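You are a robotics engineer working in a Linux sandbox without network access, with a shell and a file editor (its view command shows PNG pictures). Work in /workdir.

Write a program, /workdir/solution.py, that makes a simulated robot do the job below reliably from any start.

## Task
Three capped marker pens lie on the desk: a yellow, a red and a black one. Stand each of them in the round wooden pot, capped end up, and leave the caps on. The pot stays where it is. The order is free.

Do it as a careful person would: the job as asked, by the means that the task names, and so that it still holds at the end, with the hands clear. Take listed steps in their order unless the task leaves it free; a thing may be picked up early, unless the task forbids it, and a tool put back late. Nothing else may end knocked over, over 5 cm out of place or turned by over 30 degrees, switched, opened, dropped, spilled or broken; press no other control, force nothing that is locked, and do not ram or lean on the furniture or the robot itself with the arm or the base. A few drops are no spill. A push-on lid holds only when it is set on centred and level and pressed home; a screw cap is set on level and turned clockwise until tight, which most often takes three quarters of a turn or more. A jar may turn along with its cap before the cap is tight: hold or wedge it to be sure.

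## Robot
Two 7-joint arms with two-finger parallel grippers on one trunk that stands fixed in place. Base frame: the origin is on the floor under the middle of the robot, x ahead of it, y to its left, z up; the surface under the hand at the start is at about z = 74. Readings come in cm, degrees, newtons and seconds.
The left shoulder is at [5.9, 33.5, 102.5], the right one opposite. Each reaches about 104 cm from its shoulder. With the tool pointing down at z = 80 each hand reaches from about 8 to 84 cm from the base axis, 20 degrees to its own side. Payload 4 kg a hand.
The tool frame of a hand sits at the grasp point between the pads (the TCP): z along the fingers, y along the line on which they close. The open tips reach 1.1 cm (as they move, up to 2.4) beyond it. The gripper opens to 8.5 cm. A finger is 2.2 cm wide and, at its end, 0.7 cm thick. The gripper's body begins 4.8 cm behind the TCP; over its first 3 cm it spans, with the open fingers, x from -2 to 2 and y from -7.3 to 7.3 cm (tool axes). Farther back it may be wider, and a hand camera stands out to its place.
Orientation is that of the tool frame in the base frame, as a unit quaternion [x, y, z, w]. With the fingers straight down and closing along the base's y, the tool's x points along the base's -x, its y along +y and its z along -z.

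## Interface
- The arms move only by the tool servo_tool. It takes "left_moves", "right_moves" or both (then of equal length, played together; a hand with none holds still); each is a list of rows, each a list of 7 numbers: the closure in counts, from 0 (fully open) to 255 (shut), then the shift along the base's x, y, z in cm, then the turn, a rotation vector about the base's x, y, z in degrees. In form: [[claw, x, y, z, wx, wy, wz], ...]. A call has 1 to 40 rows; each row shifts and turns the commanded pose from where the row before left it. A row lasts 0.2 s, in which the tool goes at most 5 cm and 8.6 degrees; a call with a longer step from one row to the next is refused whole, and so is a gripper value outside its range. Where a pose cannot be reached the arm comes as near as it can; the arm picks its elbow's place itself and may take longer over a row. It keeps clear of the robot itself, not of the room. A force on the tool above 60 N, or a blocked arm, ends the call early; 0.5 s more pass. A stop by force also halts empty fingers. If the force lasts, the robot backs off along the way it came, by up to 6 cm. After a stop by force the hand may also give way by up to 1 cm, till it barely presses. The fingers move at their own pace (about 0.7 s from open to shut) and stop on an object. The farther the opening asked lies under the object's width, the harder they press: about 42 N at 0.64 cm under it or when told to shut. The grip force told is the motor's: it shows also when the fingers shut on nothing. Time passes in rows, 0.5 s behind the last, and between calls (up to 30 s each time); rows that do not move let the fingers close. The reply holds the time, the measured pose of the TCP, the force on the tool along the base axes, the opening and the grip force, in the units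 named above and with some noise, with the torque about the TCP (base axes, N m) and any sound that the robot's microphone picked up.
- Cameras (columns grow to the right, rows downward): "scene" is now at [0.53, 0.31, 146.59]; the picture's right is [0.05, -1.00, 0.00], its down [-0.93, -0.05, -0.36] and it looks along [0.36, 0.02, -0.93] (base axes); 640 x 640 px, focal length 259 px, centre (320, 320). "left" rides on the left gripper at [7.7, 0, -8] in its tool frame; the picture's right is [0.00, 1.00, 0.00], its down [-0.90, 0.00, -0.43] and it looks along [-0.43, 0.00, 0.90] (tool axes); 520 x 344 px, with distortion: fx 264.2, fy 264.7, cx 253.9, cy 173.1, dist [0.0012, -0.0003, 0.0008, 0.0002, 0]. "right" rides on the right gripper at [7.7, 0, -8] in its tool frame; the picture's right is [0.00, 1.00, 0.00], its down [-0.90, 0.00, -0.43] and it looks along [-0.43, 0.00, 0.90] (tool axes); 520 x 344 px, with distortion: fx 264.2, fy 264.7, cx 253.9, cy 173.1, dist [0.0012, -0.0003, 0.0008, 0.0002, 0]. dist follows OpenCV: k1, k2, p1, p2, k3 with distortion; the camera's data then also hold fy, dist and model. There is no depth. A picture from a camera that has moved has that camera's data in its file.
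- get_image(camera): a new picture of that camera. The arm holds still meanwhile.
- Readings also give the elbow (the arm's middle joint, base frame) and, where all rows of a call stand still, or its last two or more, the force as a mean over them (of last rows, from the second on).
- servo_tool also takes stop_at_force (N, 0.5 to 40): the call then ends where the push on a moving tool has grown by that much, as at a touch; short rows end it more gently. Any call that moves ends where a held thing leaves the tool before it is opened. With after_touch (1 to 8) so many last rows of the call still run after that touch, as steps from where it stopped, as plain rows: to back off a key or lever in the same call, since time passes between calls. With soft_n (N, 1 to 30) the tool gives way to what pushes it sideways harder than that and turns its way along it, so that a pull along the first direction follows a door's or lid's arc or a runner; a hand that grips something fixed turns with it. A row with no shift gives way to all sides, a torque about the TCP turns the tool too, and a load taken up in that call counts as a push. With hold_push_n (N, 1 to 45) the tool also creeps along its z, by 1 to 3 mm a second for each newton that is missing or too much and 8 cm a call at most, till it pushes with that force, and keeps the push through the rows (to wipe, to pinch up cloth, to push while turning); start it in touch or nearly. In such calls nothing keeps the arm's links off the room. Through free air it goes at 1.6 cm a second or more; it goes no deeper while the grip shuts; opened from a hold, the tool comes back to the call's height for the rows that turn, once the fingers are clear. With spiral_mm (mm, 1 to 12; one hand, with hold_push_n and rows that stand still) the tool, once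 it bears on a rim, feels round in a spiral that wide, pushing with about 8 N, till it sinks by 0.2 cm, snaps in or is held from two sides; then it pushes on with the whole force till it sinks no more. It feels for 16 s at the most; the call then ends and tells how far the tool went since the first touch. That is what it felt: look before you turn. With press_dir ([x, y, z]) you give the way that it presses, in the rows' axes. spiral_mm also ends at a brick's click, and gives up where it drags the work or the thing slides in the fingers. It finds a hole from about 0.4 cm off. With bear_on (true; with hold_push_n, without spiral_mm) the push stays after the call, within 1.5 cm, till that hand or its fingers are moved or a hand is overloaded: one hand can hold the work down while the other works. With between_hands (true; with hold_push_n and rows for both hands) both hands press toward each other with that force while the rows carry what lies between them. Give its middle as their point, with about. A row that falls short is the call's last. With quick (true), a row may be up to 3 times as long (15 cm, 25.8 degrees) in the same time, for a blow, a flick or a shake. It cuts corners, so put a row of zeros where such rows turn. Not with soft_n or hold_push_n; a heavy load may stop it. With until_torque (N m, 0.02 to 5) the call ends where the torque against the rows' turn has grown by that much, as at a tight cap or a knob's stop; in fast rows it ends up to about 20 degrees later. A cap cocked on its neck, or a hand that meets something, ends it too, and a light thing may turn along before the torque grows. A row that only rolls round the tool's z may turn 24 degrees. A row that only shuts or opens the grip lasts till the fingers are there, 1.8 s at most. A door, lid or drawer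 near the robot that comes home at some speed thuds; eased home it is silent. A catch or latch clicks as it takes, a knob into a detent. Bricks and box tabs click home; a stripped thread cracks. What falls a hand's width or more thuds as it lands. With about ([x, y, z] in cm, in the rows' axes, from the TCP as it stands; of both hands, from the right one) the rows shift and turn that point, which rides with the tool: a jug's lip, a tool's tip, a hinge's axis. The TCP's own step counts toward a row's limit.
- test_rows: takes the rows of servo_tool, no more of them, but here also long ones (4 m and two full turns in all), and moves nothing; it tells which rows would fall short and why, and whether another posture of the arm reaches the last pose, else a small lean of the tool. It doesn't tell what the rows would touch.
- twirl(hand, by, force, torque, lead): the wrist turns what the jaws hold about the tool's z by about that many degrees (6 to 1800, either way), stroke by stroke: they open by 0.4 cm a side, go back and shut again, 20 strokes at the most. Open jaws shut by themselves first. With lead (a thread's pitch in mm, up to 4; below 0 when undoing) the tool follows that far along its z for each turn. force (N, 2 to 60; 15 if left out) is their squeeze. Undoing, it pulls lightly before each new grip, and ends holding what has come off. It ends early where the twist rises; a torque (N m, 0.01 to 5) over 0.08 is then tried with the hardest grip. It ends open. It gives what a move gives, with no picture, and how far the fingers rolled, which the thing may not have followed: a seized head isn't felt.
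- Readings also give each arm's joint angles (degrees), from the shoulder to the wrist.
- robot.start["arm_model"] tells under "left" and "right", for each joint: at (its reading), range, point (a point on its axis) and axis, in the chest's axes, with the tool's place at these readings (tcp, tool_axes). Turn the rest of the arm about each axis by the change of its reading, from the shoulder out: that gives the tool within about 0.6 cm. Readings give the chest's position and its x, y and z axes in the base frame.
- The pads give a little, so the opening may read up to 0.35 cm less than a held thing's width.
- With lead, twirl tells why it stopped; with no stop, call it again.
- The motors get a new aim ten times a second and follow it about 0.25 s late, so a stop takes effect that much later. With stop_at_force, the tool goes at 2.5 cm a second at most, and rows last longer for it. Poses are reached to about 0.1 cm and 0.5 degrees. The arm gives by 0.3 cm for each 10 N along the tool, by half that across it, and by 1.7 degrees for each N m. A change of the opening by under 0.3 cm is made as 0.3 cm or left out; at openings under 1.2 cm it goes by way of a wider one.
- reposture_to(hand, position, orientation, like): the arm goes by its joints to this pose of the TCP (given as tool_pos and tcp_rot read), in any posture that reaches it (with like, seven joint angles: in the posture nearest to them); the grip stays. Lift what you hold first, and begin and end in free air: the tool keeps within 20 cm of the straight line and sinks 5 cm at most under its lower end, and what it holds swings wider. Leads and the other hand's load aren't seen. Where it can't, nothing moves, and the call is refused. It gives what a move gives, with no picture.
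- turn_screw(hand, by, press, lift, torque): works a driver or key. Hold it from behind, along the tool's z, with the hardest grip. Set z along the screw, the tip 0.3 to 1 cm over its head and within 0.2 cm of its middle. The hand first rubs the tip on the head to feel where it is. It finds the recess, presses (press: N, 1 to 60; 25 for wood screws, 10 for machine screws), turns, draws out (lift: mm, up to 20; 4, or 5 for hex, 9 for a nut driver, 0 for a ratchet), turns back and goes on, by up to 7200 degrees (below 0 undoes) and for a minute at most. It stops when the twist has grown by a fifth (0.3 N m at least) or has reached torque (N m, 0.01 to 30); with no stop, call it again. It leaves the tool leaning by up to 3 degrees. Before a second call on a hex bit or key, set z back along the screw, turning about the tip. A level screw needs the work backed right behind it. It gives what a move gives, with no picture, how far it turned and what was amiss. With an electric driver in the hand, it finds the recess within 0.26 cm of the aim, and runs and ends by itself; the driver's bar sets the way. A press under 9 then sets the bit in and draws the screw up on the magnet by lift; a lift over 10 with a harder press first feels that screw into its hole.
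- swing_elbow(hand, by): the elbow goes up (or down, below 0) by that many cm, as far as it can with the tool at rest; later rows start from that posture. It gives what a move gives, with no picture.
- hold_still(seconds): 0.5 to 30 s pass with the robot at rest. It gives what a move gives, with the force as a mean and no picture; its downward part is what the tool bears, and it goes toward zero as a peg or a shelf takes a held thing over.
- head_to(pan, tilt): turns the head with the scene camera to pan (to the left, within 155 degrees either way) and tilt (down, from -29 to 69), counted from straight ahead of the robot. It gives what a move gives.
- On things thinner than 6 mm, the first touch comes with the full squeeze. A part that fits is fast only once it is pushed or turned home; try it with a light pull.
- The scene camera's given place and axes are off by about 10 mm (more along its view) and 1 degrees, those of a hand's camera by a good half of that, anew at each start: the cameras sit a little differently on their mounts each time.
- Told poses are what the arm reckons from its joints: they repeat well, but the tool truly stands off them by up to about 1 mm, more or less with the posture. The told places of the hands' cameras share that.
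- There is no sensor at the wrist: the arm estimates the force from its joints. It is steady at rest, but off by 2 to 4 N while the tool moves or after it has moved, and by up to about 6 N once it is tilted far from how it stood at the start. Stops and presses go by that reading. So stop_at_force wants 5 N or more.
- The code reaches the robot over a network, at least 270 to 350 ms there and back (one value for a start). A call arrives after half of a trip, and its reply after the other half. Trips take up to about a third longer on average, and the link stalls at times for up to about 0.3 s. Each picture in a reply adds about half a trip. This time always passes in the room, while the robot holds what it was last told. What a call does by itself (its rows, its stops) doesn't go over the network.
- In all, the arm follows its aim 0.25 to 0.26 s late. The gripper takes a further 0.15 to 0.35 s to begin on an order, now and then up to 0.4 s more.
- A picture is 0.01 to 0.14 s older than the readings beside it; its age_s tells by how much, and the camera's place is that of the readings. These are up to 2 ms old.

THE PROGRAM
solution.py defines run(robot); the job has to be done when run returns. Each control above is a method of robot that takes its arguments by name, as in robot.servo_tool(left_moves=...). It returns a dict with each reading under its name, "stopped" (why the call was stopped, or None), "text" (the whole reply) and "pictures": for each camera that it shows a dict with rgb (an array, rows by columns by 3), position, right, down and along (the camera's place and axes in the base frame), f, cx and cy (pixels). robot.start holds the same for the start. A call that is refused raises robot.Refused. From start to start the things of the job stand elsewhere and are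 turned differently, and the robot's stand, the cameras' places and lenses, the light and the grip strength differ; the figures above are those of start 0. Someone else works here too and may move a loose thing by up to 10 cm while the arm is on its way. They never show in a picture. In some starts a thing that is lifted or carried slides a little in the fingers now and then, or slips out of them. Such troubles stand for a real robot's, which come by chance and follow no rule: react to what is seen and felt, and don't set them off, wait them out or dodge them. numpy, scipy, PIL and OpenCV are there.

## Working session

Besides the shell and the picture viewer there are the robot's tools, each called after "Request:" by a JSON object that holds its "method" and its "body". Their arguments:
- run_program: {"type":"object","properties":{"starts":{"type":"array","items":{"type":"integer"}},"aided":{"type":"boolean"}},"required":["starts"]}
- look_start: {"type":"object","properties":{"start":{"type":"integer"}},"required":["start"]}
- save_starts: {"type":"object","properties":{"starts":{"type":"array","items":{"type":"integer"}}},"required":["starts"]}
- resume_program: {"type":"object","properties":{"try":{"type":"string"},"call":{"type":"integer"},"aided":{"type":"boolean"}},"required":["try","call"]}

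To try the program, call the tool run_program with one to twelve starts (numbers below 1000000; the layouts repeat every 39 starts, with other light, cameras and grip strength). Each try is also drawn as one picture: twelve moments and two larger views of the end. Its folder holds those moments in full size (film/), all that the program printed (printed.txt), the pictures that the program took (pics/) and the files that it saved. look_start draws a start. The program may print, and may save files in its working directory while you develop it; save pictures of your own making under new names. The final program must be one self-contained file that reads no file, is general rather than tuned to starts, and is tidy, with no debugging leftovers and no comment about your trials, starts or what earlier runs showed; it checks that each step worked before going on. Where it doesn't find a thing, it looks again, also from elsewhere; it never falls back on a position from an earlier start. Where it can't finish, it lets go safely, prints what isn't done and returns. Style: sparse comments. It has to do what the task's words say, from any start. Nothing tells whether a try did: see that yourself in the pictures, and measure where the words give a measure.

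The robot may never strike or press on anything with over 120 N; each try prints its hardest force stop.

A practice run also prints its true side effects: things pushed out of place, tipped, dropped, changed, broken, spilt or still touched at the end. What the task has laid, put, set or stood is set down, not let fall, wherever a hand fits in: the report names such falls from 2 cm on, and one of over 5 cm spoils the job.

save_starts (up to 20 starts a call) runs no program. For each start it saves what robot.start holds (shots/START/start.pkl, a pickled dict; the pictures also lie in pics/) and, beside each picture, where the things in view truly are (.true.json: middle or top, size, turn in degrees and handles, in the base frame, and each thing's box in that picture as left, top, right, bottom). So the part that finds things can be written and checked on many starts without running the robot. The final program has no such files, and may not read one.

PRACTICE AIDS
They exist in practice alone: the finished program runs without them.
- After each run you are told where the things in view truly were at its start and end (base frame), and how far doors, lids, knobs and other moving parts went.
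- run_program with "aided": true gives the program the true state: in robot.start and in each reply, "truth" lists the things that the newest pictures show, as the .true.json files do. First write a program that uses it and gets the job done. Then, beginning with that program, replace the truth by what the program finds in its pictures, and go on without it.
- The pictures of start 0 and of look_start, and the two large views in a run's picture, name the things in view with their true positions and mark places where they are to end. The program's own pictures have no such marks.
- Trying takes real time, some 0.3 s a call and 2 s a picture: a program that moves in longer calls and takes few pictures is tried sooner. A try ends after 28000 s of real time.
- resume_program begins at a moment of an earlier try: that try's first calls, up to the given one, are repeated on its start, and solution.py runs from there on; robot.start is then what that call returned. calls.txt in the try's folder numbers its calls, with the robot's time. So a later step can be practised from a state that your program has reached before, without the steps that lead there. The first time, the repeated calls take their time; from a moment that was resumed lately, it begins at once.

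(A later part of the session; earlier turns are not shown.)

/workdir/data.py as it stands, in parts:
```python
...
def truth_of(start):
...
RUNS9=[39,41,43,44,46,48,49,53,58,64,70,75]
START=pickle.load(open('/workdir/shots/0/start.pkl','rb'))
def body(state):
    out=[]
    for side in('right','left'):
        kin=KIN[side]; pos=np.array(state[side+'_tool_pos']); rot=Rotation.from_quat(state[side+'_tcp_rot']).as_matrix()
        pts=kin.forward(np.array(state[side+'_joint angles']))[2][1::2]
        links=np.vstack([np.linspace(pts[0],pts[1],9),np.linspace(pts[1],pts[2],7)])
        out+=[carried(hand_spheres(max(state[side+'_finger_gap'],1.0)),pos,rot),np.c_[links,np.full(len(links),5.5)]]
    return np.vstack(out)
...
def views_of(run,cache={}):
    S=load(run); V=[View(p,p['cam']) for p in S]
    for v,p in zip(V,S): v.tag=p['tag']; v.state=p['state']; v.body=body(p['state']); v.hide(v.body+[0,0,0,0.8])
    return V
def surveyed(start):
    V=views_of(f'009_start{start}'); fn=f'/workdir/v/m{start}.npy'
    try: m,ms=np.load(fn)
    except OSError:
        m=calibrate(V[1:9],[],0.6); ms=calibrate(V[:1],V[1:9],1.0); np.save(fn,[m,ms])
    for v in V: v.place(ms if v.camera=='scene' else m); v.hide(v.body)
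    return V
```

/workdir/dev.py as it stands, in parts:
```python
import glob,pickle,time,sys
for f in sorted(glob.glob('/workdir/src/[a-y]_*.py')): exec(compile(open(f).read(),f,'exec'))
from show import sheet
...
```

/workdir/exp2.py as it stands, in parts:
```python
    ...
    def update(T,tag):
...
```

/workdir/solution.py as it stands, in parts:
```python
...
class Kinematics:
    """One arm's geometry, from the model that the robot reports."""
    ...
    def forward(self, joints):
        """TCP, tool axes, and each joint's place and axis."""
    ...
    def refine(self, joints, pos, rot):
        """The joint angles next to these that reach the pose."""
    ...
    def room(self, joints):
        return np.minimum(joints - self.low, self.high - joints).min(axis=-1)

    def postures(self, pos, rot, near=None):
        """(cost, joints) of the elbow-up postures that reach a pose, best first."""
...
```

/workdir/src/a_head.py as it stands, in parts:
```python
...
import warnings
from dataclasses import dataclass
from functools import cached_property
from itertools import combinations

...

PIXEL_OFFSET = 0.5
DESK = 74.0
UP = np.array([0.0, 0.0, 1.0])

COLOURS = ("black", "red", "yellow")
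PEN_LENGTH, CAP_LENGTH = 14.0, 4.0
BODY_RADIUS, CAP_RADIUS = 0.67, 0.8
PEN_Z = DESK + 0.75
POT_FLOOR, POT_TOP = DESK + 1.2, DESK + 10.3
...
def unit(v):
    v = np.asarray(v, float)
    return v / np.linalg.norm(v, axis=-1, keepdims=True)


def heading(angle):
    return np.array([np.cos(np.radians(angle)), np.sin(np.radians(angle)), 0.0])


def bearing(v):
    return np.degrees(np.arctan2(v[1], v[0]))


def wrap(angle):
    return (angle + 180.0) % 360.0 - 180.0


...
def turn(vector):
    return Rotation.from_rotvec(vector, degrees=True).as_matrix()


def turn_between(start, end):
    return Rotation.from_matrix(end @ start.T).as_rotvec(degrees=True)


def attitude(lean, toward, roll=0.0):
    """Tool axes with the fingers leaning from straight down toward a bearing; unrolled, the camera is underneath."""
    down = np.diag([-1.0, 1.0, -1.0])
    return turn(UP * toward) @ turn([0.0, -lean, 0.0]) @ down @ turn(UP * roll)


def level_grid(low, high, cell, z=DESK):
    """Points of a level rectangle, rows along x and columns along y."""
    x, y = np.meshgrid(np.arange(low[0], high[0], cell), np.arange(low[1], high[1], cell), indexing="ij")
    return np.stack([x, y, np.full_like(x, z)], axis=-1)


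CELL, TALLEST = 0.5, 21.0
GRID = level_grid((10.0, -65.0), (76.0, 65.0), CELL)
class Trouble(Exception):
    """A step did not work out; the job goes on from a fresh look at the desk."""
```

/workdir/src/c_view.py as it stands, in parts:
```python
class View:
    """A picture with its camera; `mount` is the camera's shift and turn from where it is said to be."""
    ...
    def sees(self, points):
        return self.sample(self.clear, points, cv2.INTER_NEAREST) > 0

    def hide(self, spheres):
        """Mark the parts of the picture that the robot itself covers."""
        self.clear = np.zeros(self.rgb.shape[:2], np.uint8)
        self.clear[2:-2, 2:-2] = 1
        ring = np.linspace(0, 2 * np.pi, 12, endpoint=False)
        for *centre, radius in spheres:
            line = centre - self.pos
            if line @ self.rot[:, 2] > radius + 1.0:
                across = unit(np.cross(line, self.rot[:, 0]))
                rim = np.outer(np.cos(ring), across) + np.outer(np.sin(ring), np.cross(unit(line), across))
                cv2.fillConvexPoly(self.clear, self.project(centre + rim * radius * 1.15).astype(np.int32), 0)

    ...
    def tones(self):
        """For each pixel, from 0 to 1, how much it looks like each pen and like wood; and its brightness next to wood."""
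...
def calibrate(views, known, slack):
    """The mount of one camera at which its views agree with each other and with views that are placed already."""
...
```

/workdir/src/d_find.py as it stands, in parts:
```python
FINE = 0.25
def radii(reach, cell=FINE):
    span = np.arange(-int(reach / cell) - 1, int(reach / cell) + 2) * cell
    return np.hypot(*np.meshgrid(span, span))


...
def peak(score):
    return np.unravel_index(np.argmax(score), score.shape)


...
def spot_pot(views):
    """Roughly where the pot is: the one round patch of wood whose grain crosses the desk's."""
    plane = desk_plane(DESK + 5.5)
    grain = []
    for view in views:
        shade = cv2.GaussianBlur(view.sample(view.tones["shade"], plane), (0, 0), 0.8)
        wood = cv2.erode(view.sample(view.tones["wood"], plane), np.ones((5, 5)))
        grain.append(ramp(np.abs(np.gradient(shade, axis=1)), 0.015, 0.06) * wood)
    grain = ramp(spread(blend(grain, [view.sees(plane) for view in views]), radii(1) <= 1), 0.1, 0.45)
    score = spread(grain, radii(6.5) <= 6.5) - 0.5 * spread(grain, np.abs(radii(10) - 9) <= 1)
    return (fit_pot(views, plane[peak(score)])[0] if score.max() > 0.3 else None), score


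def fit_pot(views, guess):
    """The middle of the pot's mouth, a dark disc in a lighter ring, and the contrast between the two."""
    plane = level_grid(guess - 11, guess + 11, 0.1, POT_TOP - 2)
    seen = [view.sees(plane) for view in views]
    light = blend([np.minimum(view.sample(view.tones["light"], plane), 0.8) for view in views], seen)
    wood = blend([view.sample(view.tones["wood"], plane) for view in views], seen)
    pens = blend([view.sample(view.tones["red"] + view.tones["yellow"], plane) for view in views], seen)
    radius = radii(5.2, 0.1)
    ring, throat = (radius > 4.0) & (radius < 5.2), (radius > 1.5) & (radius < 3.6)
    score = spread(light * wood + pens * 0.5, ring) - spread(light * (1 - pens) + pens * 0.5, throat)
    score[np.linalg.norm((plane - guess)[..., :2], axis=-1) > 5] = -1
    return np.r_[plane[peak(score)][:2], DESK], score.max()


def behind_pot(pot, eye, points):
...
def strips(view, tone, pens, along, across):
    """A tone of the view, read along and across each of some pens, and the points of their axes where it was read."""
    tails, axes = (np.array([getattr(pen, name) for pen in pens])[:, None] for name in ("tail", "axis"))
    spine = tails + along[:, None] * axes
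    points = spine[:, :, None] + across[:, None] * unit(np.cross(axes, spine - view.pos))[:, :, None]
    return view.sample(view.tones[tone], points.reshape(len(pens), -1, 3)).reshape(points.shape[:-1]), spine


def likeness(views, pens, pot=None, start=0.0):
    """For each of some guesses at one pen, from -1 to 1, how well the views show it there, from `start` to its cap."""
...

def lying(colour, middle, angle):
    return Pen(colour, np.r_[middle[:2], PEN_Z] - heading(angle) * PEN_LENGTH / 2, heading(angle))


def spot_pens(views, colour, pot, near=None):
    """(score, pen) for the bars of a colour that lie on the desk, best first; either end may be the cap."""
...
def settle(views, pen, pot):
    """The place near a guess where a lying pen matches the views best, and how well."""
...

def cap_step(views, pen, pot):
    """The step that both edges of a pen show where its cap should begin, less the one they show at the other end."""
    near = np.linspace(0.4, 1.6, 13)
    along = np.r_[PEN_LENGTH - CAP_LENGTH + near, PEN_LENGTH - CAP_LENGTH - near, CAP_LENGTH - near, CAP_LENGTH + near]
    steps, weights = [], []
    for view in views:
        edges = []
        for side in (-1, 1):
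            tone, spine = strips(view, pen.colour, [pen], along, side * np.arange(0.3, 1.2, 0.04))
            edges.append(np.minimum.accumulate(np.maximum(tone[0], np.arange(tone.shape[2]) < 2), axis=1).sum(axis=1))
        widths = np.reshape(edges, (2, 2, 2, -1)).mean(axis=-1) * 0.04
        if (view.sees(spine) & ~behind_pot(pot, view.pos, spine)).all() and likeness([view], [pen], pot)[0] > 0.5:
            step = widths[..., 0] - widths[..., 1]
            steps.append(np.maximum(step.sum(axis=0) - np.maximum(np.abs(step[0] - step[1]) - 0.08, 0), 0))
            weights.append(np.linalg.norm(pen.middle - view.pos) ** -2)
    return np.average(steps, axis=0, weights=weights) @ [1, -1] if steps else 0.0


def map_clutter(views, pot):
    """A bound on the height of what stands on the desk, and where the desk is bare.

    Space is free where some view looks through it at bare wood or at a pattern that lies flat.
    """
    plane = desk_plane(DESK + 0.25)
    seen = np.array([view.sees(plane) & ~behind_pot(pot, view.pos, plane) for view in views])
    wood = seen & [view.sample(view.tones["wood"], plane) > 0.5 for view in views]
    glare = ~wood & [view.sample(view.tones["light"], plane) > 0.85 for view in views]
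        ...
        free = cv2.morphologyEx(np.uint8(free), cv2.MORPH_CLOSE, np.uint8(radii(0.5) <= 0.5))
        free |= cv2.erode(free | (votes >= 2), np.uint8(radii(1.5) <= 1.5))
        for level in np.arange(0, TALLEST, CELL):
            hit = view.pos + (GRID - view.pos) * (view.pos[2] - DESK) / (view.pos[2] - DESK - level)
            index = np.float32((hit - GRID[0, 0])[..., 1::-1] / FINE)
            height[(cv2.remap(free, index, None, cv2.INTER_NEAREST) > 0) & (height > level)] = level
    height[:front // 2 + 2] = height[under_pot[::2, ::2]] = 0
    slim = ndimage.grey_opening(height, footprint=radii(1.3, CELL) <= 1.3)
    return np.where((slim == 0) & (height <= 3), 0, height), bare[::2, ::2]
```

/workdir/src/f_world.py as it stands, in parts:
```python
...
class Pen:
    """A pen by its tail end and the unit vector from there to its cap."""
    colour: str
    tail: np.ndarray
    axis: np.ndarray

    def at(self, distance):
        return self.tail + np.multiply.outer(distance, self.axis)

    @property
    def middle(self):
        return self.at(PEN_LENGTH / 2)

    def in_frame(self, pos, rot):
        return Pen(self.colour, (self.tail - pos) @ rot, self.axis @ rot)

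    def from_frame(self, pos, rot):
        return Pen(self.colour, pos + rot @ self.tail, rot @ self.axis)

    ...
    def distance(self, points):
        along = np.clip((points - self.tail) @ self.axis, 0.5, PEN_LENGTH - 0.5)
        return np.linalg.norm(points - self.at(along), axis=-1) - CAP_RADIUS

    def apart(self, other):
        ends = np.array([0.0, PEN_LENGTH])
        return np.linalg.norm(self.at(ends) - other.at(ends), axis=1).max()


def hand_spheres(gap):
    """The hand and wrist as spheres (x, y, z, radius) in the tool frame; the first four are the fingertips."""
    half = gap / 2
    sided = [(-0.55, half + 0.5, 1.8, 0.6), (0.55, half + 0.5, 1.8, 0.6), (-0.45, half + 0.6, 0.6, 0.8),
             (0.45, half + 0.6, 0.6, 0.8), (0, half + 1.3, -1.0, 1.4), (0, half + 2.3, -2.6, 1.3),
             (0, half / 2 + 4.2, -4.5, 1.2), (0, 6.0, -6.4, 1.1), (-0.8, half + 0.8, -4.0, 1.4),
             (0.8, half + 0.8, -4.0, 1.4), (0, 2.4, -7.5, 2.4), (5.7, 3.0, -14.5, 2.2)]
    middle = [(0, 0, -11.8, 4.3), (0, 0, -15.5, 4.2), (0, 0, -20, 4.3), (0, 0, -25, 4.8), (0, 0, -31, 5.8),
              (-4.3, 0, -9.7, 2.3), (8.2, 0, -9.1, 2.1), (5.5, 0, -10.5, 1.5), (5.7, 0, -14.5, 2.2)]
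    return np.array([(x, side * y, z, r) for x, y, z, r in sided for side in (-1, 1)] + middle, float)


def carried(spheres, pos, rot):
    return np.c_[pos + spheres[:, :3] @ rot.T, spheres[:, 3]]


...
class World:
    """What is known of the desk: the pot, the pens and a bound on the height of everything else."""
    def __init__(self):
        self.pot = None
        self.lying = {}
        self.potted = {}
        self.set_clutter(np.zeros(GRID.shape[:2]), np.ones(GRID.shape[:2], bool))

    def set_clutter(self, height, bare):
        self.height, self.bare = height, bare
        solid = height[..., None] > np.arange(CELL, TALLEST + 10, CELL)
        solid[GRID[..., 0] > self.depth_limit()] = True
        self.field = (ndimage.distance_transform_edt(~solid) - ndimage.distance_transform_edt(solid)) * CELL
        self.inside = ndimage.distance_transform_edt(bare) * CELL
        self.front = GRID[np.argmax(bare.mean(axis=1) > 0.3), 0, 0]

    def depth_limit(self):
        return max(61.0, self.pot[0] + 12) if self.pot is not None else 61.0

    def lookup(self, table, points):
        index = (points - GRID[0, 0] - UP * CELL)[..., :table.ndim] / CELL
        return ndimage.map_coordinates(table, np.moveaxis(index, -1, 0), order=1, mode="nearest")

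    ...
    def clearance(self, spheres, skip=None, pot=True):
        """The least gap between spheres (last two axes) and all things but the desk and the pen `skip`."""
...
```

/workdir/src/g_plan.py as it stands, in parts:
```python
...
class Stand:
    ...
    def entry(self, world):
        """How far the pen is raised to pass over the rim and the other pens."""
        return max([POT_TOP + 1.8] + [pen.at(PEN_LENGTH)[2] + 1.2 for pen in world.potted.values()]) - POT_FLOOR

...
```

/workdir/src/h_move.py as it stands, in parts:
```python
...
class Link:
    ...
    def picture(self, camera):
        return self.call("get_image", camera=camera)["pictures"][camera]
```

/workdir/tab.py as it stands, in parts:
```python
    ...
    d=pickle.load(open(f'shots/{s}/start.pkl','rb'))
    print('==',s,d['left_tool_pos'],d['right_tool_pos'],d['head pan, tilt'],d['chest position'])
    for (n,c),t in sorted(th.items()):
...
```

```bash
cd /workdir && cp -r src src_old && cd src && mv f_world.py c_world.py && mv c_view.py d_view.py && mv d_find.py e_find.py && mv g_plan.py f_plan.py && mv h_move.py g_move.py && cd .. && python3 - <<'E'
import re
def edit(fn,*pairs):
    s=open('src/'+fn).read()
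    for a,b in pairs:
        assert s.count(a)==1,(fn,a,s.count(a))
        s=s.replace(a,b)
    open('src/'+fn,'w').write(s)

edit('c_world.py',
('''        self.set_clutter(np.zeros(GRID.shape[:2]), np.ones(GRID.shape[:2], bool))

    def set_clutter(self, height, bare):
        self.height, self.bare = height, bare
        solid = height[..., None] > np.arange(CELL, TALLEST + 10, CELL)
        solid[GRID[..., 0] > self.depth_limit()] = True
        self.field = (ndimage.distance_transform_edt(~solid) - ndimage.distance_transform_edt(solid)) * CELL
        self.inside = ndimage.distance_transform_edt(bare) * CELL
        self.front = GRID[np.argmax(bare.mean(axis=1) > 0.3), 0, 0]

    def depth_limit(self):
        return max(61.0, self.pot[0] + 12) if self.pot is not None else 61.0
''','''        self.set_clutter(np.full(GRID.shape[:2], TALLEST), GRID[..., 0] > 22)

    def set_clutter(self, height, bare):
        self.front = GRID[np.argmax(bare.mean(axis=1) > 0.3), 0, 0]
        solid = height[..., None] > np.arange(CELL, TALLEST + 10, CELL)
        solid[GRID[..., 0] > self.front + OPEN_DEPTH] = True
        self.field = (ndimage.distance_transform_edt(~solid) - ndimage.distance_transform_edt(solid)) * CELL
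        self.inside = ndimage.distance_transform_edt(bare) * CELL
'''),
('''    def apart(self, other):''','''    def reversed(self):
        return Pen(self.colour, self.at(PEN_LENGTH), -self.axis)

    def apart(self, other):'''),
('''def hand_spheres(gap):''','''def lying(colour, middle, angle):
    return Pen(colour, np.r_[middle[:2], PEN_Z] - heading(angle) * PEN_LENGTH / 2, heading(angle))


def hand_spheres(gap):'''),
('''    axis: np.ndarray

''','''    axis: np.ndarray
    cap_seen: bool = True

'''))
edit('a_head.py',('CELL, TALLEST = 0.5, 21.0','CELL, TALLEST, OPEN_DEPTH = 0.5, 21.0, 39.0'),
('from dataclasses import dataclass','from collections import Counter\nfrom dataclasses import dataclass'),
('from itertools import combinations','from itertools import combinations, product'))

edit('e_find.py',
('''    return (fit_pot(views, plane[peak(score)])[0] if score.max() > 0.3 else None), score
''','''    return fit_pot(views, plane[peak(score)]) if score.max() > 0.4 else None
'''),
('''"""Roughly where the pot is: the one''','''"""Where the pot is: the one'''),
('''a dark disc in a lighter ring, and the contrast between the two."""''','''a dark disc in a lighter ring."""'''),
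('''    return np.r_[plane[peak(score)][:2], DESK], score.max()
''','''    return np.r_[plane[peak(score)][:2], DESK] if score.max() > 0.1 else None


def pot_unmoved(before, now, pot):
    """Whether a later picture from the same place still shows the pot's grain where it was, as far as it shows it."""
    plane = level_grid(pot - 6, pot + 6, FINE, DESK + 5.5)
    seen = before.sees(plane) & now.sees(plane) & (np.linalg.norm((plane - pot)[..., :2], axis=-1) < 5.8)
    details = []
    for view in (before, now):
        shade = view.sample(view.tones["shade"], plane)
        details.append(cv2.GaussianBlur(shade, (0, 0), 1.0) - cv2.GaussianBlur(shade, (0, 0), 4.0))
        seen &= cv2.erode(view.sample(view.tones["wood"], plane), np.ones((3, 3))) > 0.5
    if (before.sees(plane) & now.sees(plane)).mean() < 0.25:
        return True
    return seen.sum() > 100 and np.corrcoef(details[0][seen], details[1][seen])[0, 1] > 0.45
'''),
('''    spine = tails + along[:, None] * axes
''','''    cos = np.abs((unit(tails + axes * PEN_LENGTH - view.pos) * axes).sum(axis=-1))
    end_face = CAP_RADIUS * cos / np.sqrt(1.05 - cos ** 2)
    spine = tails + (along + end_face * (along > PEN_LENGTH))[..., None] * axes
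'''),
('''def lying(colour, middle, angle):
    return Pen(colour, np.r_[middle[:2], PEN_Z] - heading(angle) * PEN_LENGTH / 2, heading(angle))


''',''),
('''def map_clutter(views, pot):''','''def measure_pen(view, guess, pot):
    """A lying pen as a close view shows it, near a guess; None if it is not there."""
    found = spot_pens([view], guess.colour, pot, near=guess.middle)
    if not found or found[0][0] < 0.4:
        return None
    pen, score = settle([view], found[0][1], pot)
    if score < 0.55:
        return None
    if pen.axis @ guess.axis < 0:
        pen = pen.reversed()
    step = cap_step(view, pen, pot)
    if step < -0.07:
        pen = pen.reversed()
    pen.cap_seen = abs(step) > 0.07
    return pen


def spot_potted(views, colour, pot):
    """The pen of a colour whose upper end stands out of the pot, or None."""
    tops = [top for top in level_grid((-6.4, -6.4), (6.5, 6.5), 0.32, 0).reshape(-1, 3) if np.linalg.norm(top) < 6.5]
    pens = []
    for top, share in product(tops, (0.22, -0.4)):
        lean = top * (1 - share) / PEN_LENGTH
        pens.append(Pen(colour, np.r_[(pot + top * share)[:2], POT_FLOOR + 0.2], lean + UP * np.sqrt(1 - lean @ lean)))
    scores = likeness(views, pens, start=PEN_LENGTH - CAP_LENGTH)
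    return pens[np.argmax(scores)] if scores.max() > 0.4 else None


def spot_held(views, held, pos, rot, pot):
    """The pen in the tool frame, moved to where the views show it if it has clearly slid or tipped in the fingers."""
    pinch = held.at(CAP_HOLD)
    guesses = [held]
    for tip, slide in product(np.arange(-30, 31, 2.5), np.arange(-1, 2.1, 0.5)):
        axis = turn([0, tip, 0]) @ held.axis
        guesses.append(Pen(held.colour, pinch - axis * (CAP_HOLD + slide), axis))
    scores = likeness(views, [guess.from_frame(pos, rot) for guess in guesses], pot)
    scores -= [0.02 * guess.apart(held) for guess in guesses]
    return guesses[np.argmax(scores)] if scores.max() > max(0.5, scores[0] + 0.15) else held


def map_clutter(views, pot):'''),
('''    return np.where((slim == 0) & (height <= 3), 0, height), bare[::2, ::2]''',
'''    height[(slim == 0) & (height <= 3)] = 0
    overhang = ndimage.grey_dilation(np.minimum(height, 4.0), footprint=radii(1.0, CELL) <= 1.0)
    return np.maximum(height, overhang), bare[::2, ::2]'''))
s=open('src/e_find.py').read()
a=s.index('def cap_step'); b=s.index('def measure_pen')
s=s[:a]+'''def cap_step(view, pen, pot):
    """The step that both edges of a pen show where its cap should begin, less the one they show at the other end."""
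    near, across = np.linspace(0.4, 1.6, 13), np.arange(0.3, 1.2, 0.04)
    along = np.r_[PEN_LENGTH - CAP_LENGTH + near, PEN_LENGTH - CAP_LENGTH - near, CAP_LENGTH - near, CAP_LENGTH + near]
    edges = []
    for side in (-1, 1):
        tone, spine = strips(view, pen.colour, [pen], along, side * across)
        edges.append(np.minimum.accumulate(np.maximum(tone[0], across < 0.4), axis=1).sum(axis=1) * 0.04)
    widths = np.reshape(edges, (2, 2, 2, -1)).mean(axis=-1)
    step = widths[..., 0] - widths[..., 1]
    step = np.maximum(step.sum(axis=0) - np.maximum(np.abs(step[0] - step[1]) - 0.08, 0), 0)
    step *= (view.sees(spine) & ~behind_pot(pot, view.pos, spine)).reshape(2, -1).all(axis=1)
    return step[0] - step[1]


'''+s[b:]
open('src/e_find.py','w').write(s)
E
cat > src/f_plan.py <<'E'


FINGER_TIP, FINGER_HALF = 2.35, 1.1
APPROACH_GAP, RELEASE_GAP = 3.2, 3.0
CAP_HOLD = 11.8
SLANTS = (55, 62, 48, 68)
HOVER, HIGH_HOVER = 5.0, 16.0
LEAN, FOOT_OUT = 8.0, 1.1


@dataclass
class Grip:
    arm: "Arm"
    hold: float
    slant: float
    flip: bool = False
    cost: float = 0.0

    def key(self, pen):
        return pen.colour, self.arm.side, self.hold, self.slant, self.flip

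    def pose(self, pen, world):
        """The tool pose that pinches a lying pen `hold` from its tail, the fingers at `slant` to its length.

        The hand leans over the cap end, or over the tail if flipped, with its camera on top.
        """
        sin, cos = np.sin(np.radians(self.slant)), np.cos(np.radians(self.slant))
        sense = -1 if self.flip else 1
        z, x = -cos * sense * pen.axis - sin * UP, -sin * sense * pen.axis + cos * UP
        rot = np.c_[x, np.cross(z, x), z]
        beside = pen.at(self.hold) + np.outer([-2.2, -1.3, 1.3, 2.2], rot[:, 1])
        lowest = 0.15 if world.lookup(world.inside, beside).min() > 0.3 else 0.33
        depth = CAP_RADIUS - lowest
        back = depth * cos / sin
        ahead = min(depth * sin / max(cos, 1e-6), 2 * FINGER_HALF / sin - back)
        corner = pen.at(self.hold + sense * (ahead - back) / 2)
        corner[2] = DESK + lowest
        return corner - FINGER_TIP * z + FINGER_HALF * x, rot


@dataclass
class Stand:
    """How a pen goes into the pot: the bearing of the fingers and the side that the pen leans to."""
    toward: float
    side: float
    cost: float = 0.0

    def pose(self, held, pot):
        back = unit(np.array([0.0, 0.0, -1.0]) + held.axis * held.axis[2])
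        in_tool = np.c_[held.axis, back, np.cross(held.axis, back)]
        behind = -heading(self.toward)
        rot = turn(heading(self.side + 90) * LEAN) @ np.c_[UP, behind, np.cross(UP, behind)] @ in_tool.T
        foot = np.array([pot[0], pot[1], POT_FLOOR + 0.1]) + heading(self.side) * FOOT_OUT
        return foot - rot @ held.tail, rot


def by_cost(plans, limit=np.inf):
    return sorted((plan for plan in plans if plan.cost < limit), key=lambda plan: plan.cost)


def tightness(gap, wanted):
    return (max(0.0, wanted - gap) / 0.6) ** 2


def reach_cost(arm, poses):
    """The cost of the best posture at the worst of the poses; infinite where one is out of reach."""
    if any(np.linalg.norm(pos - 20 * rot[:, 2] - arm.other.rest[0]) < 22 for pos, rot in poses):
        return np.inf
    options = [arm.kin.postures(pos, rot) for pos, rot in poses]
    return max(option[0][0] if option else np.inf for option in options)


def grip_cost(world, grip, pen, least):
    pos, rot = grip.pose(pen, world)
    spheres = carried(hand_spheres(APPROACH_GAP), pos, rot)
    gap = min(world.clearance(spheres[4:], pen.colour), world.clearance(spheres[:4], pen.colour) + 0.7)
    if gap < least:
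        return np.inf
    return (tightness(gap, 1.8) + reach_cost(grip.arm, [(pos, rot), (pos + UP * HIGH_HOVER, rot)])
            + grip.arm.reluctance + 3 * world.failures[grip.key(pen)])


def entry_height(world):
    """How far a pen is raised from the pot's floor to pass over the rim and the other pens."""
    return max([POT_TOP] + [pen.at(PEN_LENGTH)[2] for pen in world.potted.values()]) + 2.5 - POT_FLOOR


def plan_stands(world, arm, held):
    """Ways to stand the held pen in the pot, best first."""
    hand = hand_spheres(RELEASE_GAP)
    others = list(world.potted.values())
    best = {}
    for toward, offset in product(arm.kin.outward * -np.arange(15, 136, 15), np.arange(-120, 121, 20)):
        stand = Stand(toward, toward + offset)
        pos, rot = stand.pose(held, world.pot)
        gap = min(world.clearance(carried(hand[4:], pos, rot), held.colour),
                  world.clearance(carried(hand[:4], pos, rot), held.colour, pot=False))
        shaft = held.from_frame(pos, rot).at(np.linspace(1, PEN_LENGTH, 8))
        crowding = sum(tightness(pen.distance(shaft).min() - BODY_RADIUS, 0.3) for pen in others)
        stand.cost = tightness(gap, 1.2) + crowding + (0 if others else (offset / 40) ** 2)
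        stand.cost += 2 * world.failures[held.colour, toward, stand.side]
        best[toward] = by_cost([stand, best.get(toward, stand)])[0]
    for stand in best.values():
        pos, rot = stand.pose(held, world.pot)
        stand.cost += reach_cost(arm, [(pos, rot), (pos + UP * entry_height(world), rot)])
    return by_cost(best.values(), 30)


def plan_upright(world, arm, stand):
    """Where to turn the held pen upright: near the hand, low, and away from the pot and the desk's edge."""
    pos, rot = stand.pose(arm.held, world.pot)
    places = np.array([pos + heading(angle) * out + UP * up
                       for angle, out, up in product(range(0, 360, 15), (12, 15, 18), range(3, 18, 2))])
    gaps = world.clearance(carried(arm.shape(), 0, rot) + np.c_[places, np.zeros(len(places))][:, None], arm.held.colour)
    costs = ((np.linalg.norm((places - arm.pose[0])[:, :2], axis=1) / 14) ** 2 + ((places[:, 2] - pos[2]) / 7) ** 2
             + (np.maximum(0, world.front + 12 - places[:, 0]) / 4) ** 2 + np.maximum(0, 3.5 - gaps) ** 2)
    options = [(costs[i] + reach_cost(arm, [(places[i], rot)]), i) for i in np.argsort(costs)[:60] if gaps[i] > 1.5]
    return [(places[i], rot) for cost, i in sorted(options) if np.isfinite(cost)]


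def stand_costs(world, arms, colour):
    """For each arm and slant, the cost of standing a pen that is held like that."""
    sample = lying(colour, world.pot, 0)
    costs = {}
    for arm, slant in product(arms, SLANTS):
        held = sample.in_frame(*Grip(arm, CAP_HOLD, slant).pose(sample, world))
        stands = plan_stands(world, arm, held)
        if stands:
            costs[arm, slant] = stands[0].cost + ((slant - SLANTS[0]) / 12) ** 2
    return costs


def plan_cap_grips(world, pen, standing, least=0.7):
    """Slanted grips on the cap, from which the pen can go straight into the pot, best first."""
    grips = [Grip(arm, CAP_HOLD, slant, cost=cost) for (arm, slant), cost in standing.items()]
    for grip in grips:
        grip.cost += grip_cost(world, grip, pen, least)
    return by_cost(grips)


def plan_body_grips(world, pen, arms, least=0.3):
    """Grips that serve to shift a pen on the desk, best first."""
    grips = [Grip(arm, hold, slant, flip, ((hold - 7) / 3) ** 2 + ((90 - slant) / 35) ** 2)
             for arm, hold, slant, flip in product(arms, (7, 4.5, 9, 2, 12), (90, 72, 55), (False, True))]
    for grip in grips:
        grip.cost += grip_cost(world, grip, pen, least)
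    return by_cost(grips)


def clear_places(world, pen, arm):
    """(cost, pen) for places near a pen where it can lie on bare desk with room to take it by its cap, best first."""
    offsets = level_grid((-20, -20), (20.1, 20.1), 2.0, 0.0).reshape(-1, 3)
    moves = np.c_[offsets, np.zeros(len(offsets))][:, None]
    places = []
    for spin in range(-180, 180, 15):
        turned = lying(pen.colour, pen.middle, bearing(pen.axis) + spin)
        body = turned.spheres() + moves
        hand = carried(hand_spheres(APPROACH_GAP), *Grip(arm, CAP_HOLD, SLANTS[0]).pose(turned, world)) + moves
        gap = np.minimum(world.clearance(body, pen.colour), world.clearance(hand, pen.colour))
        edge = body[..., 0].min(axis=1) - world.front
        fine = (gap > 1.2) & (edge > 4) & (world.lookup(world.inside, body[..., :3]).min(axis=1) > 2.2)
        cost = ((offsets ** 2).sum(axis=1) / 12 ** 2 + (spin / 70) ** 2 + (np.maximum(0, 3 - gap) / 1.2) ** 2
                + (np.maximum(0, 10 - edge) / 4) ** 2)
        places += [(cost[i], Pen(pen.colour, turned.tail + offsets[i], turned.axis)) for i in np.flatnonzero(fine)]
    return sorted(places, key=lambda entry: entry[0])


def plan_shift(world, pen, arms, standing):
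    """(cost, grip, place) for moving a pen to where it can then be taken by its cap."""
    grips = plan_body_grips(world, pen, arms)
    best = (np.inf, None, None)
    for cost, place in clear_places(world, pen, arms[0])[:400] if grips else []:
        if cost + grips[0].cost + min(standing.values(), default=0) > best[0]:
            break
        for then in plan_cap_grips(world, place, standing, least=1.2)[:1]:
            for grip in grips[:8]:
                total = cost + then.cost + grip.cost
                if total < best[0]:
                    total += shift_cost(world, grip, pen, place)
                    best = min(best, (total, grip, place), key=lambda entry: entry[0])
    return best


def shift_cost(world, grip, pen, place):
    """The cost of carrying a pen just above the desk to a place; infinite where that cannot be done."""
    spin, way = wrap(bearing(place.axis) - bearing(pen.axis)), place.middle - pen.middle
    steps = [lying(pen.colour, pen.middle + share * way, bearing(pen.axis) + share * spin)
             for share in np.linspace(0, 1, 13)]
    poses = [grip.pose(step, world) for step in steps]
    hand = hand_spheres(APPROACH_GAP)
    swept = np.array([np.vstack([carried(hand, *pose), step.spheres()]) for pose, step in zip(poses, steps)])
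    gaps = world.clearance(swept + np.r_[UP, 0], pen.colour)
    if gaps.min() < min(1.0, gaps[0] - 0.1):
        return np.inf
    joints, worst = None, 0.0
    for pos, rot in poses[::3]:
        options = grip.arm.kin.postures(pos, rot, joints)
        if not options or joints is not None and np.abs(options[0][1] - joints).max() > 90:
            return np.inf
        worst, joints = max(worst, options[0][0]), options[0][1]
    return worst + tightness(gaps[-1], 2.0)
E
cat > src/g_move.py <<'E'


class Link:
    """The robot's controls, with the latest readings kept."""

    def __init__(self, robot):
        self.robot = robot
        self.state = dict(robot.start)

    def call(self, name, **arguments):
        try:
            reply = getattr(self.robot, name)(**arguments)
        except self.robot.Refused as error:
            raise Refusal(str(error)) from error
        self.state.update(reply)
        return reply


class Arm:
    """One arm's moves, each of them checked."""

    def __init__(self, link, world, side, reluctance):
        self.link, self.world, self.side, self.reluctance = link, world, side, reluctance
        self.kin = Kinematics(link.state, side)
        self.rest = np.array([38.0, self.kin.outward * 42, DESK + 35]), attitude(0, self.kin.outward * 20)
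        self.gap_asked = OPEN_GAP
        self.other = None
        self.held = None

    def reading(self, name):
        return np.array(self.link.state[f"{self.side}_{name}"], float)

    @property
    def pose(self):
        return self.reading("tool_pos"), Rotation.from_quat(self.reading("tcp_rot")).as_matrix()

    @property
    def holding(self):
        return 0.95 < self.reading("finger_gap") < 1.9 and self.reading("grip_force") > 8

    def shape(self):
        hand = hand_spheres(max(float(self.reading("finger_gap")), 1.6))
        return hand if self.held is None else np.vstack([hand, self.held.spheres()])

    def body(self):
        shoulder, elbow, wrist = self.kin.forward(self.reading("joint angles"))[2][1::2]
        links = np.vstack([np.linspace(shoulder, elbow, 9), np.linspace(elbow, wrist, 7)])
        hand = carried(hand_spheres(float(self.reading("finger_gap"))), *self.pose)
        return np.vstack([hand, np.c_[links, np.full(len(links), 5.5)]])

    def rows(self, steps):
        claw = int(np.clip(round((OPEN_GAP - self.gap_asked) / GAP_PER_COUNT), 0, 255))
        return {f"{self.side}_moves": [[claw, *map(float, step)] for step in steps]}

    def fingers(self, gap):
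        if gap != self.gap_asked:
            self.gap_asked = gap
            self.link.call("servo_tool", **self.rows(np.zeros((1, 6))))

    def check_load(self):
        if self.held is not None and not self.holding:
            colour, self.held = self.held.colour, None
            raise Trouble(f"the {colour} pen slipped out of the fingers")

    def check_arrival(self, stopped, pos):
        self.check_load()
        if stopped or np.linalg.norm(self.pose[0] - pos) > 1.0:
            raise Trouble(f"the {self.side} arm fell short: {stopped or 'out of reach'}")

    def glide(self, pos, rot=None, step=2.0, feel=None):
        """Go in a straight line. With `feel` (N) the move ends at a touch; tells whether it did."""
        start, axes = self.pose
        move = np.r_[pos - start, turn_between(axes, axes if rot is None else rot)]
        count = int(np.clip(np.ceil(max(np.linalg.norm(move[:3]) / step, np.linalg.norm(move[3:]) / 6)), 1, 40))
        guard = {"stop_at_force": feel} if feel else {}
        stopped = self.link.call("servo_tool", **self.rows([move / count] * count), **guard)["stopped"]
        if stopped and feel:
            self.check_load()
            return True
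        self.check_arrival(stopped, pos)
        return False

    def lower(self, pos, rot, step, feel, expected=-np.inf):
        """Go down to a pose or a touch, and tell whether it touched; above `expected`, a touch has to repeat."""
        level = np.inf
        while self.glide(pos, rot, step, feel):
            if self.pose[0][2] > level - 0.2 or self.pose[0][2] < expected:
                return True
            level = self.pose[0][2]
        return False

    def gaps(self, start, end):
        """The clearance along the way from one posture to another."""
        shape, count = self.shape(), int(np.abs(end - start).max() / 2.5) + 3
        swept = np.array([carried(shape, *self.kin.forward(joints)[:2]) for joints in np.linspace(start, end, count)])
        gap = self.world.clearance(swept, self.held and self.held.colour)
        gap = np.minimum(gap, (swept[..., 2] - swept[..., 3]).min(axis=1) - DESK)
        other = carried(self.other.shape(), *self.other.pose)
        apart = np.linalg.norm(swept[:, :, None, :3] - other[:, :3], axis=-1) - swept[:, :, None, 3] - other[:, 3]
        gap = np.minimum(gap, apart.min(axis=(1, 2)) - 2)
        if self.held is not None:
            gap = np.minimum(gap, swept[:, -5, 0] - self.world.front - 4)
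        return gap

    def route(self, start, end):
        """Postures that lead clear of everything from `start` to `end`, over the lowest way that serves."""
        first, last = self.kin.forward(start)[0], self.kin.forward(end)[0]
        direct = self.gaps(start, end)
        wanted = min(1.5, direct[0] - 0.2, direct[-1] - 0.2)

        def clear(a, b):
            path = np.array([self.kin.forward(joints)[0] for joints in np.linspace(a, b, 7)])
            bow = np.linalg.norm(path - np.linspace(path[0], path[-1], 7), axis=1).max()
            return bow < 8 and path[:, 2].min() > path[[0, -1], 2].min() - 3 and self.gaps(a, b).min() >= wanted

        if clear(start, end):
            return [start, end]
        for level in max(first[2], last[2]) + np.array([0.0, 4.0, 8.0, 14.0, 22.0]):
            stops = [start]
            for share in np.linspace(0, 1, 5):
                joints = start + share * (end - start)
                pos = first + share * (last - first)
                joints = self.kin.refine(joints, np.r_[pos[:2], level], self.kin.forward(joints)[1])
                if joints is not None and self.kin.room(joints) > 3:
                    stops.append(joints)
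            stops.append(end)
            way = [0]
            while way[-1] is not None and way[-1] < len(stops) - 1:
                way.append(next((i for i in range(len(stops) - 1, way[-1], -1) if clear(stops[way[-1]], stops[i])), None))
            if way[-1] is not None:
                return [stops[i] for i in way]
        return None

    def swing(self, start, end):
        """Go by the joints to a posture; tells whether the robot would."""
        pos, rot = self.kin.forward(end)[:2]
        try:
            reply = self.link.call("reposture_to", hand=self.side, position=pos.tolist(), like=end.tolist(),
                                   orientation=Rotation.from_matrix(rot).as_quat().tolist())
        except Refusal:
            return False
        self.check_arrival(reply["stopped"], pos)
        return True

    def steer(self, start, end):
        """Lead the tool along the way that it takes between two postures; tells whether that is in reach."""
        for count in (5, 10, 15, 20, 25, 30, 35, 40):
            poses = [self.pose] + [self.kin.forward(joints)[:2] for joints in np.linspace(start, end, count + 1)[1:]]
            steps = np.array([np.r_[b[0] - a[0], turn_between(a[1], b[1])] for a, b in zip(poses, poses[1:])])
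            longest = np.linalg.norm(steps.reshape(-1, 2, 3), axis=2).max(axis=0)
            if (longest < (2.0, 6.0)).all():
                break
        if (longest > (4.5, 8.4)).any() or "fall short" in self.link.call("test_rows", **self.rows(steps))["text"]:
            return False
        self.check_arrival(self.link.call("servo_tool", **self.rows(steps))["stopped"], poses[-1][0])
        return True

    def travel(self, pos, rot):
        """Go through free air to a pose, in a posture that leaves the joints some room."""
        means = (self.swing, self.steer) if self.held is None else (self.steer, self.swing)
        for choice in range(4):
            start = self.reading("joint angles")
            options = self.kin.postures(pos, rot, start)
            end = self.kin.refine(options[choice][1], pos, rot) if choice < len(options) else None
            way = None if end is None else self.route(start, end)
            if way and all(any(go(a, b) for go in means) for a, b in zip(way, way[1:])):
                return
        raise NoWay(f"the {self.side} arm finds no clear way")

    def travel_to_any(self, poses):
        for pos, rot in poses[:5]:
            try:
                return self.travel(pos, rot)
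            except NoWay:
                continue
        raise NoWay(f"the {self.side} arm finds no clear way")

    def rise(self, height):
        pos = self.pose[0]
        if pos[2] < height:
            self.glide(np.r_[pos[:2], height])

    def park(self):
        if np.linalg.norm(self.pose[0] - self.rest[0]) > 1:
            self.travel(*self.rest)
E
cat > src/h_eyes.py <<'E'


# x, y toward the arm's own side, height over the desk, lean, bearing toward the arm's own side
SURVEY = [(34, 30, 28, 0, 40), (36, 14, 26, 0, 165), (38, 8, 26, 0, 100), (41, 18, 30, -20, 10),
          (33, 6, 30, 0, 0), (41, -4, 28, -20, -10), (33, -16, 28, 0, -10), (36, -6, 28, 0, -65)]
HAND_CAMERA = np.array([7.7, 0.0, -8.0])


class Eyes:
    """Takes pictures from where they are needed, and calibrates each camera before its first use."""

    def __init__(self, link, world, arms):
        self.link, self.world, self.arms = link, world, arms
        self.mounts = {}

    def view(self, camera):
        view = View(self.link.call("get_image", camera=camera)["pictures"][camera], camera)
        view.body = np.vstack([arm.body() for arm in self.arms])
        view.place(self.mounts.get(camera, np.zeros(6)))
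        view.hide(margin=0.0 if camera in self.mounts else 0.8)
        return view

    def overview(self):
        for arm in self.arms:
            arm.park()
        if np.abs(np.subtract(self.link.state["head pan, tilt"], HEAD)).max() > 1:
            self.link.call("head_to", pan=HEAD[0], tilt=HEAD[1])
        return self.view("scene")

    def survey(self, arm):
        """Views of the whole desk by a hand's camera, and last one by the head's."""
        arm.other.park()
        arm.fingers(OPEN_GAP)
        views, out = [], arm.kin.outward
        for x, y, height, lean, toward in SURVEY:
            try:
                arm.travel(np.array([x, out * y, DESK + height]), attitude(lean, out * toward))
                views.append(self.view(arm.side))
            except NoWay:
                continue
        scene = self.overview()
        for camera, own, known, slack in ((arm.side, views, [], 0.6), ("scene", [scene], views, 1.0)):
            if camera not in self.mounts:
                self.mounts[camera] = calibrate(own, known, slack)
                for view in own:
                    view.hide(margin=0.0)
        return views + [scene]

    def ready(self, arm):
        if arm.side not in self.mounts:
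            self.survey(arm)
        arm.other.park()

    def look_at(self, target, distance, slope=90.0):
        """A hand camera's view of a point, from straight above it or down a slope."""
        for arm in self.arms:
            options, joints = [], arm.reading("joint angles")
            for toward, extra in product(range(-120, 121, 30), (0, 5, 10)):
                rot = attitude(90 - slope - 12, toward)
                sight = heading(toward) * np.cos(np.radians(slope)) - UP * np.sin(np.radians(slope))
                pos = target - sight * (distance + extra) - rot @ HAND_CAMERA
                if self.world.clearance(carried(arm.shape(), pos, rot)) > 2.5 and reach_cost(arm, [(pos, rot)]) < 20:
                    options.append((arm.kin.postures(pos, rot, joints)[0][0] + extra / 2, pos, rot))
            if options:
                self.ready(arm)
                arm.travel_to_any([pose for _, *pose in sorted(options, key=lambda option: option[0])])
                return self.view(arm.side)
        raise NoWay("no hand can look there")
E
cat > src/i_job.py <<'E'


class Job:
    def __init__(self, robot):
        self.link, self.world = Link(robot), World()
        self.arms = [Arm(self.link, self.world, "right", 0.0), Arm(self.link, self.world, "left", 8.0)]
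        self.arms[0].other, self.arms[1].other = self.arms[::-1]
        self.eyes = Eyes(self.link, self.world, self.arms)
        self.scene = None
        self.survey = []
        self.surveys = 0
        self.pot_looked_into = False
        self.taken = None

    def map_desk(self):
        self.surveys += 1
        views = self.eyes.survey(self.arms[0 if self.surveys != 3 else 1])
        pot = spot_pot(views[-1:])
        self.world.pot = spot_pot(views) if pot is None else pot
        if self.world.pot is None:
            raise Trouble("the pot is not in sight")
        self.world.set_clutter(*map_clutter(views, self.world.pot))
        self.survey, self.scene, self.pot_looked_into = views, views[-1], False

    def follow_pot(self):
        """Take a new overview; if the pot is no longer where it was, find it again."""
        world, before, self.scene = self.world, self.scene, self.eyes.overview()
        if not pot_unmoved(before, self.scene, world.pot):
            pot = spot_pot([self.scene])
            if pot is None:
                self.survey = []
                raise Trouble("the pot is not in sight")
            if np.linalg.norm(pot - world.pot) > 0.7:
                world.potted = {pen.colour: pen.from_frame(pot - world.pot, np.eye(3)) for pen in world.potted.values()}
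                world.pot, self.pot_looked_into = pot, False

    def look_into_pot(self):
        world = self.world
        views = [self.eyes.look_at(world.pot, 34), self.eyes.look_at(world.pot + UP * 12, 24, slope=55)]
        pot = fit_pot(views[:1], world.pot)
        if pot is None:
            self.survey = []
            raise Trouble("the pot is not where it was seen")
        found = [spot_potted(views, colour, pot) for colour in COLOURS]
        world.pot, world.potted, self.pot_looked_into = pot, {pen.colour: pen for pen in found if pen}, True

    def find_lying(self, colour):
        pot, known = self.world.pot, self.world.lying.pop(colour, None)
        if known:
            pen, score = settle([self.scene], known, pot)
            if score > 0.35 and pen.apart(known) < 0.9:
                return known
        guesses = [pen for views in ([self.scene], self.survey) for _, pen in spot_pens(views, colour, pot)[:2]]
        for i, guess in enumerate(guesses):
            if all(np.linalg.norm(guess.middle - earlier.middle) > 4 for earlier in guesses[:i]):
                try:
                    pen = measure_pen(self.eyes.look_at(guess.middle, 24), guess, pot)
                except NoWay:
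                    continue
                if pen:
                    return pen
        return None

    def take_stock(self):
        if not self.survey:
            self.map_desk()
        else:
            if not self.pot_looked_into:
                self.look_into_pot()
            self.follow_pot()
        if not self.pot_looked_into:
            self.look_into_pot()
        for colour in COLOURS:
            if colour in self.world.potted:
                self.world.lying.pop(colour, None)
            elif pen := self.find_lying(colour):
                self.world.lying[colour] = pen

    def advance(self):
        """Stand the pen that is easiest to take, or else shift one to where it can be taken."""
        world = self.world
        standing = {colour: stand_costs(world, self.arms, colour) for colour in world.lying}
        plans = [(grip.cost, grip, pen, None) for pen in world.lying.values() if pen.cap_seen
                 for grip in plan_cap_grips(world, pen, standing[pen.colour])[:1]]
        if min((plan[0] for plan in plans), default=np.inf) > 8:
            for pen in world.lying.values():
                cost, grip, place = plan_shift(world, pen, self.arms, standing[pen.colour])
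                plans.append((cost + 3, grip, pen, place))
        cost, grip, pen, place = min(plans, key=lambda plan: plan[0], default=(np.inf, None, None, None))
        if not np.isfinite(cost):
            self.survey = []
            raise Trouble("no pen is in sight and in reach")
        world.failures[grip.key(pen)] += 1
        self.pick(grip, pen)
        if place:
            self.lay(grip, place)
        else:
            self.stand(grip.arm)
        world.failures[grip.key(pen)] -= 1

    def check_pot(self):
        view = self.eyes.view("scene")
        return view if pot_unmoved(self.scene, view, self.world.pot) else None

    def pick(self, grip, pen):
        world, arm = self.world, grip.arm
        self.eyes.ready(arm)
        arm.fingers(APPROACH_GAP)
        pos, rot = grip.pose(pen, world)
        arm.travel(pos + UP * HIGH_HOVER, rot)
        if not self.check_pot():
            raise Trouble("the pot has been moved")
        arm.travel(pos + UP * HOVER, rot)
        seen = measure_pen(self.eyes.view(arm.side), pen, world.pot)
        if seen is None or seen.apart(pen) > 1.2:
            del world.lying[pen.colour]
            raise Trouble(f"the {pen.colour} pen is not where it was")
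        pos, rot = grip.pose(seen, world)
        arm.glide(pos + UP * 3, rot)
        if arm.lower(pos + UP, rot, 0.5, 10) or arm.lower(pos, rot, 0.25, 8) and arm.pose[0][2] > pos[2] + 0.55:
            raise Trouble(f"the fingers met something at the {pen.colour} pen")
        arm.fingers(0.0)
        del world.lying[pen.colour]
        if not arm.holding:
            raise Trouble(f"the fingers missed the {pen.colour} pen")
        arm.held, self.taken = seen.in_frame(*arm.pose), (grip, seen)
        arm.glide(arm.pose[0] + UP * 1.5)

    def lay(self, grip, place):
        arm = grip.arm
        pos, rot = grip.pose(place, self.world)
        arm.glide(pos + UP * 1.5, rot)
        arm.lower(pos, rot, 0.25, 6, expected=pos[2] + 0.4)
        arm.held = None
        arm.fingers(APPROACH_GAP)
        self.world.lying[place.colour] = place
        arm.glide(pos + UP * HOVER)

    def stand(self, arm):
        world = self.world
        inward = max(0.0, world.front + 8 - arm.held.from_frame(*arm.pose).middle[0])
        arm.glide(arm.pose[0] + [inward, 0, 2])
        for _ in range(4):
            stand = self.bring_over_pot(arm)
            if stand is None:
                arm.rise(POT_TOP + 21)
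                self.follow_pot()
            elif self.put_in(arm, stand):
                return
        raise Trouble(f"the {arm.held.colour} pen does not go into the pot")

    def bring_over_pot(self, arm):
        """Turn the pen upright and hold it over the pot; None if the pot turns out to have been moved."""
        world = self.world
        stand = self.best_stand(arm)
        arm.travel_to_any(plan_upright(world, arm, stand))
        scene = self.check_pot()
        if not scene:
            return None
        held = spot_held([scene], arm.held, *arm.pose, world.pot)
        if held is not arm.held:
            arm.held = held
            stand = self.best_stand(arm)
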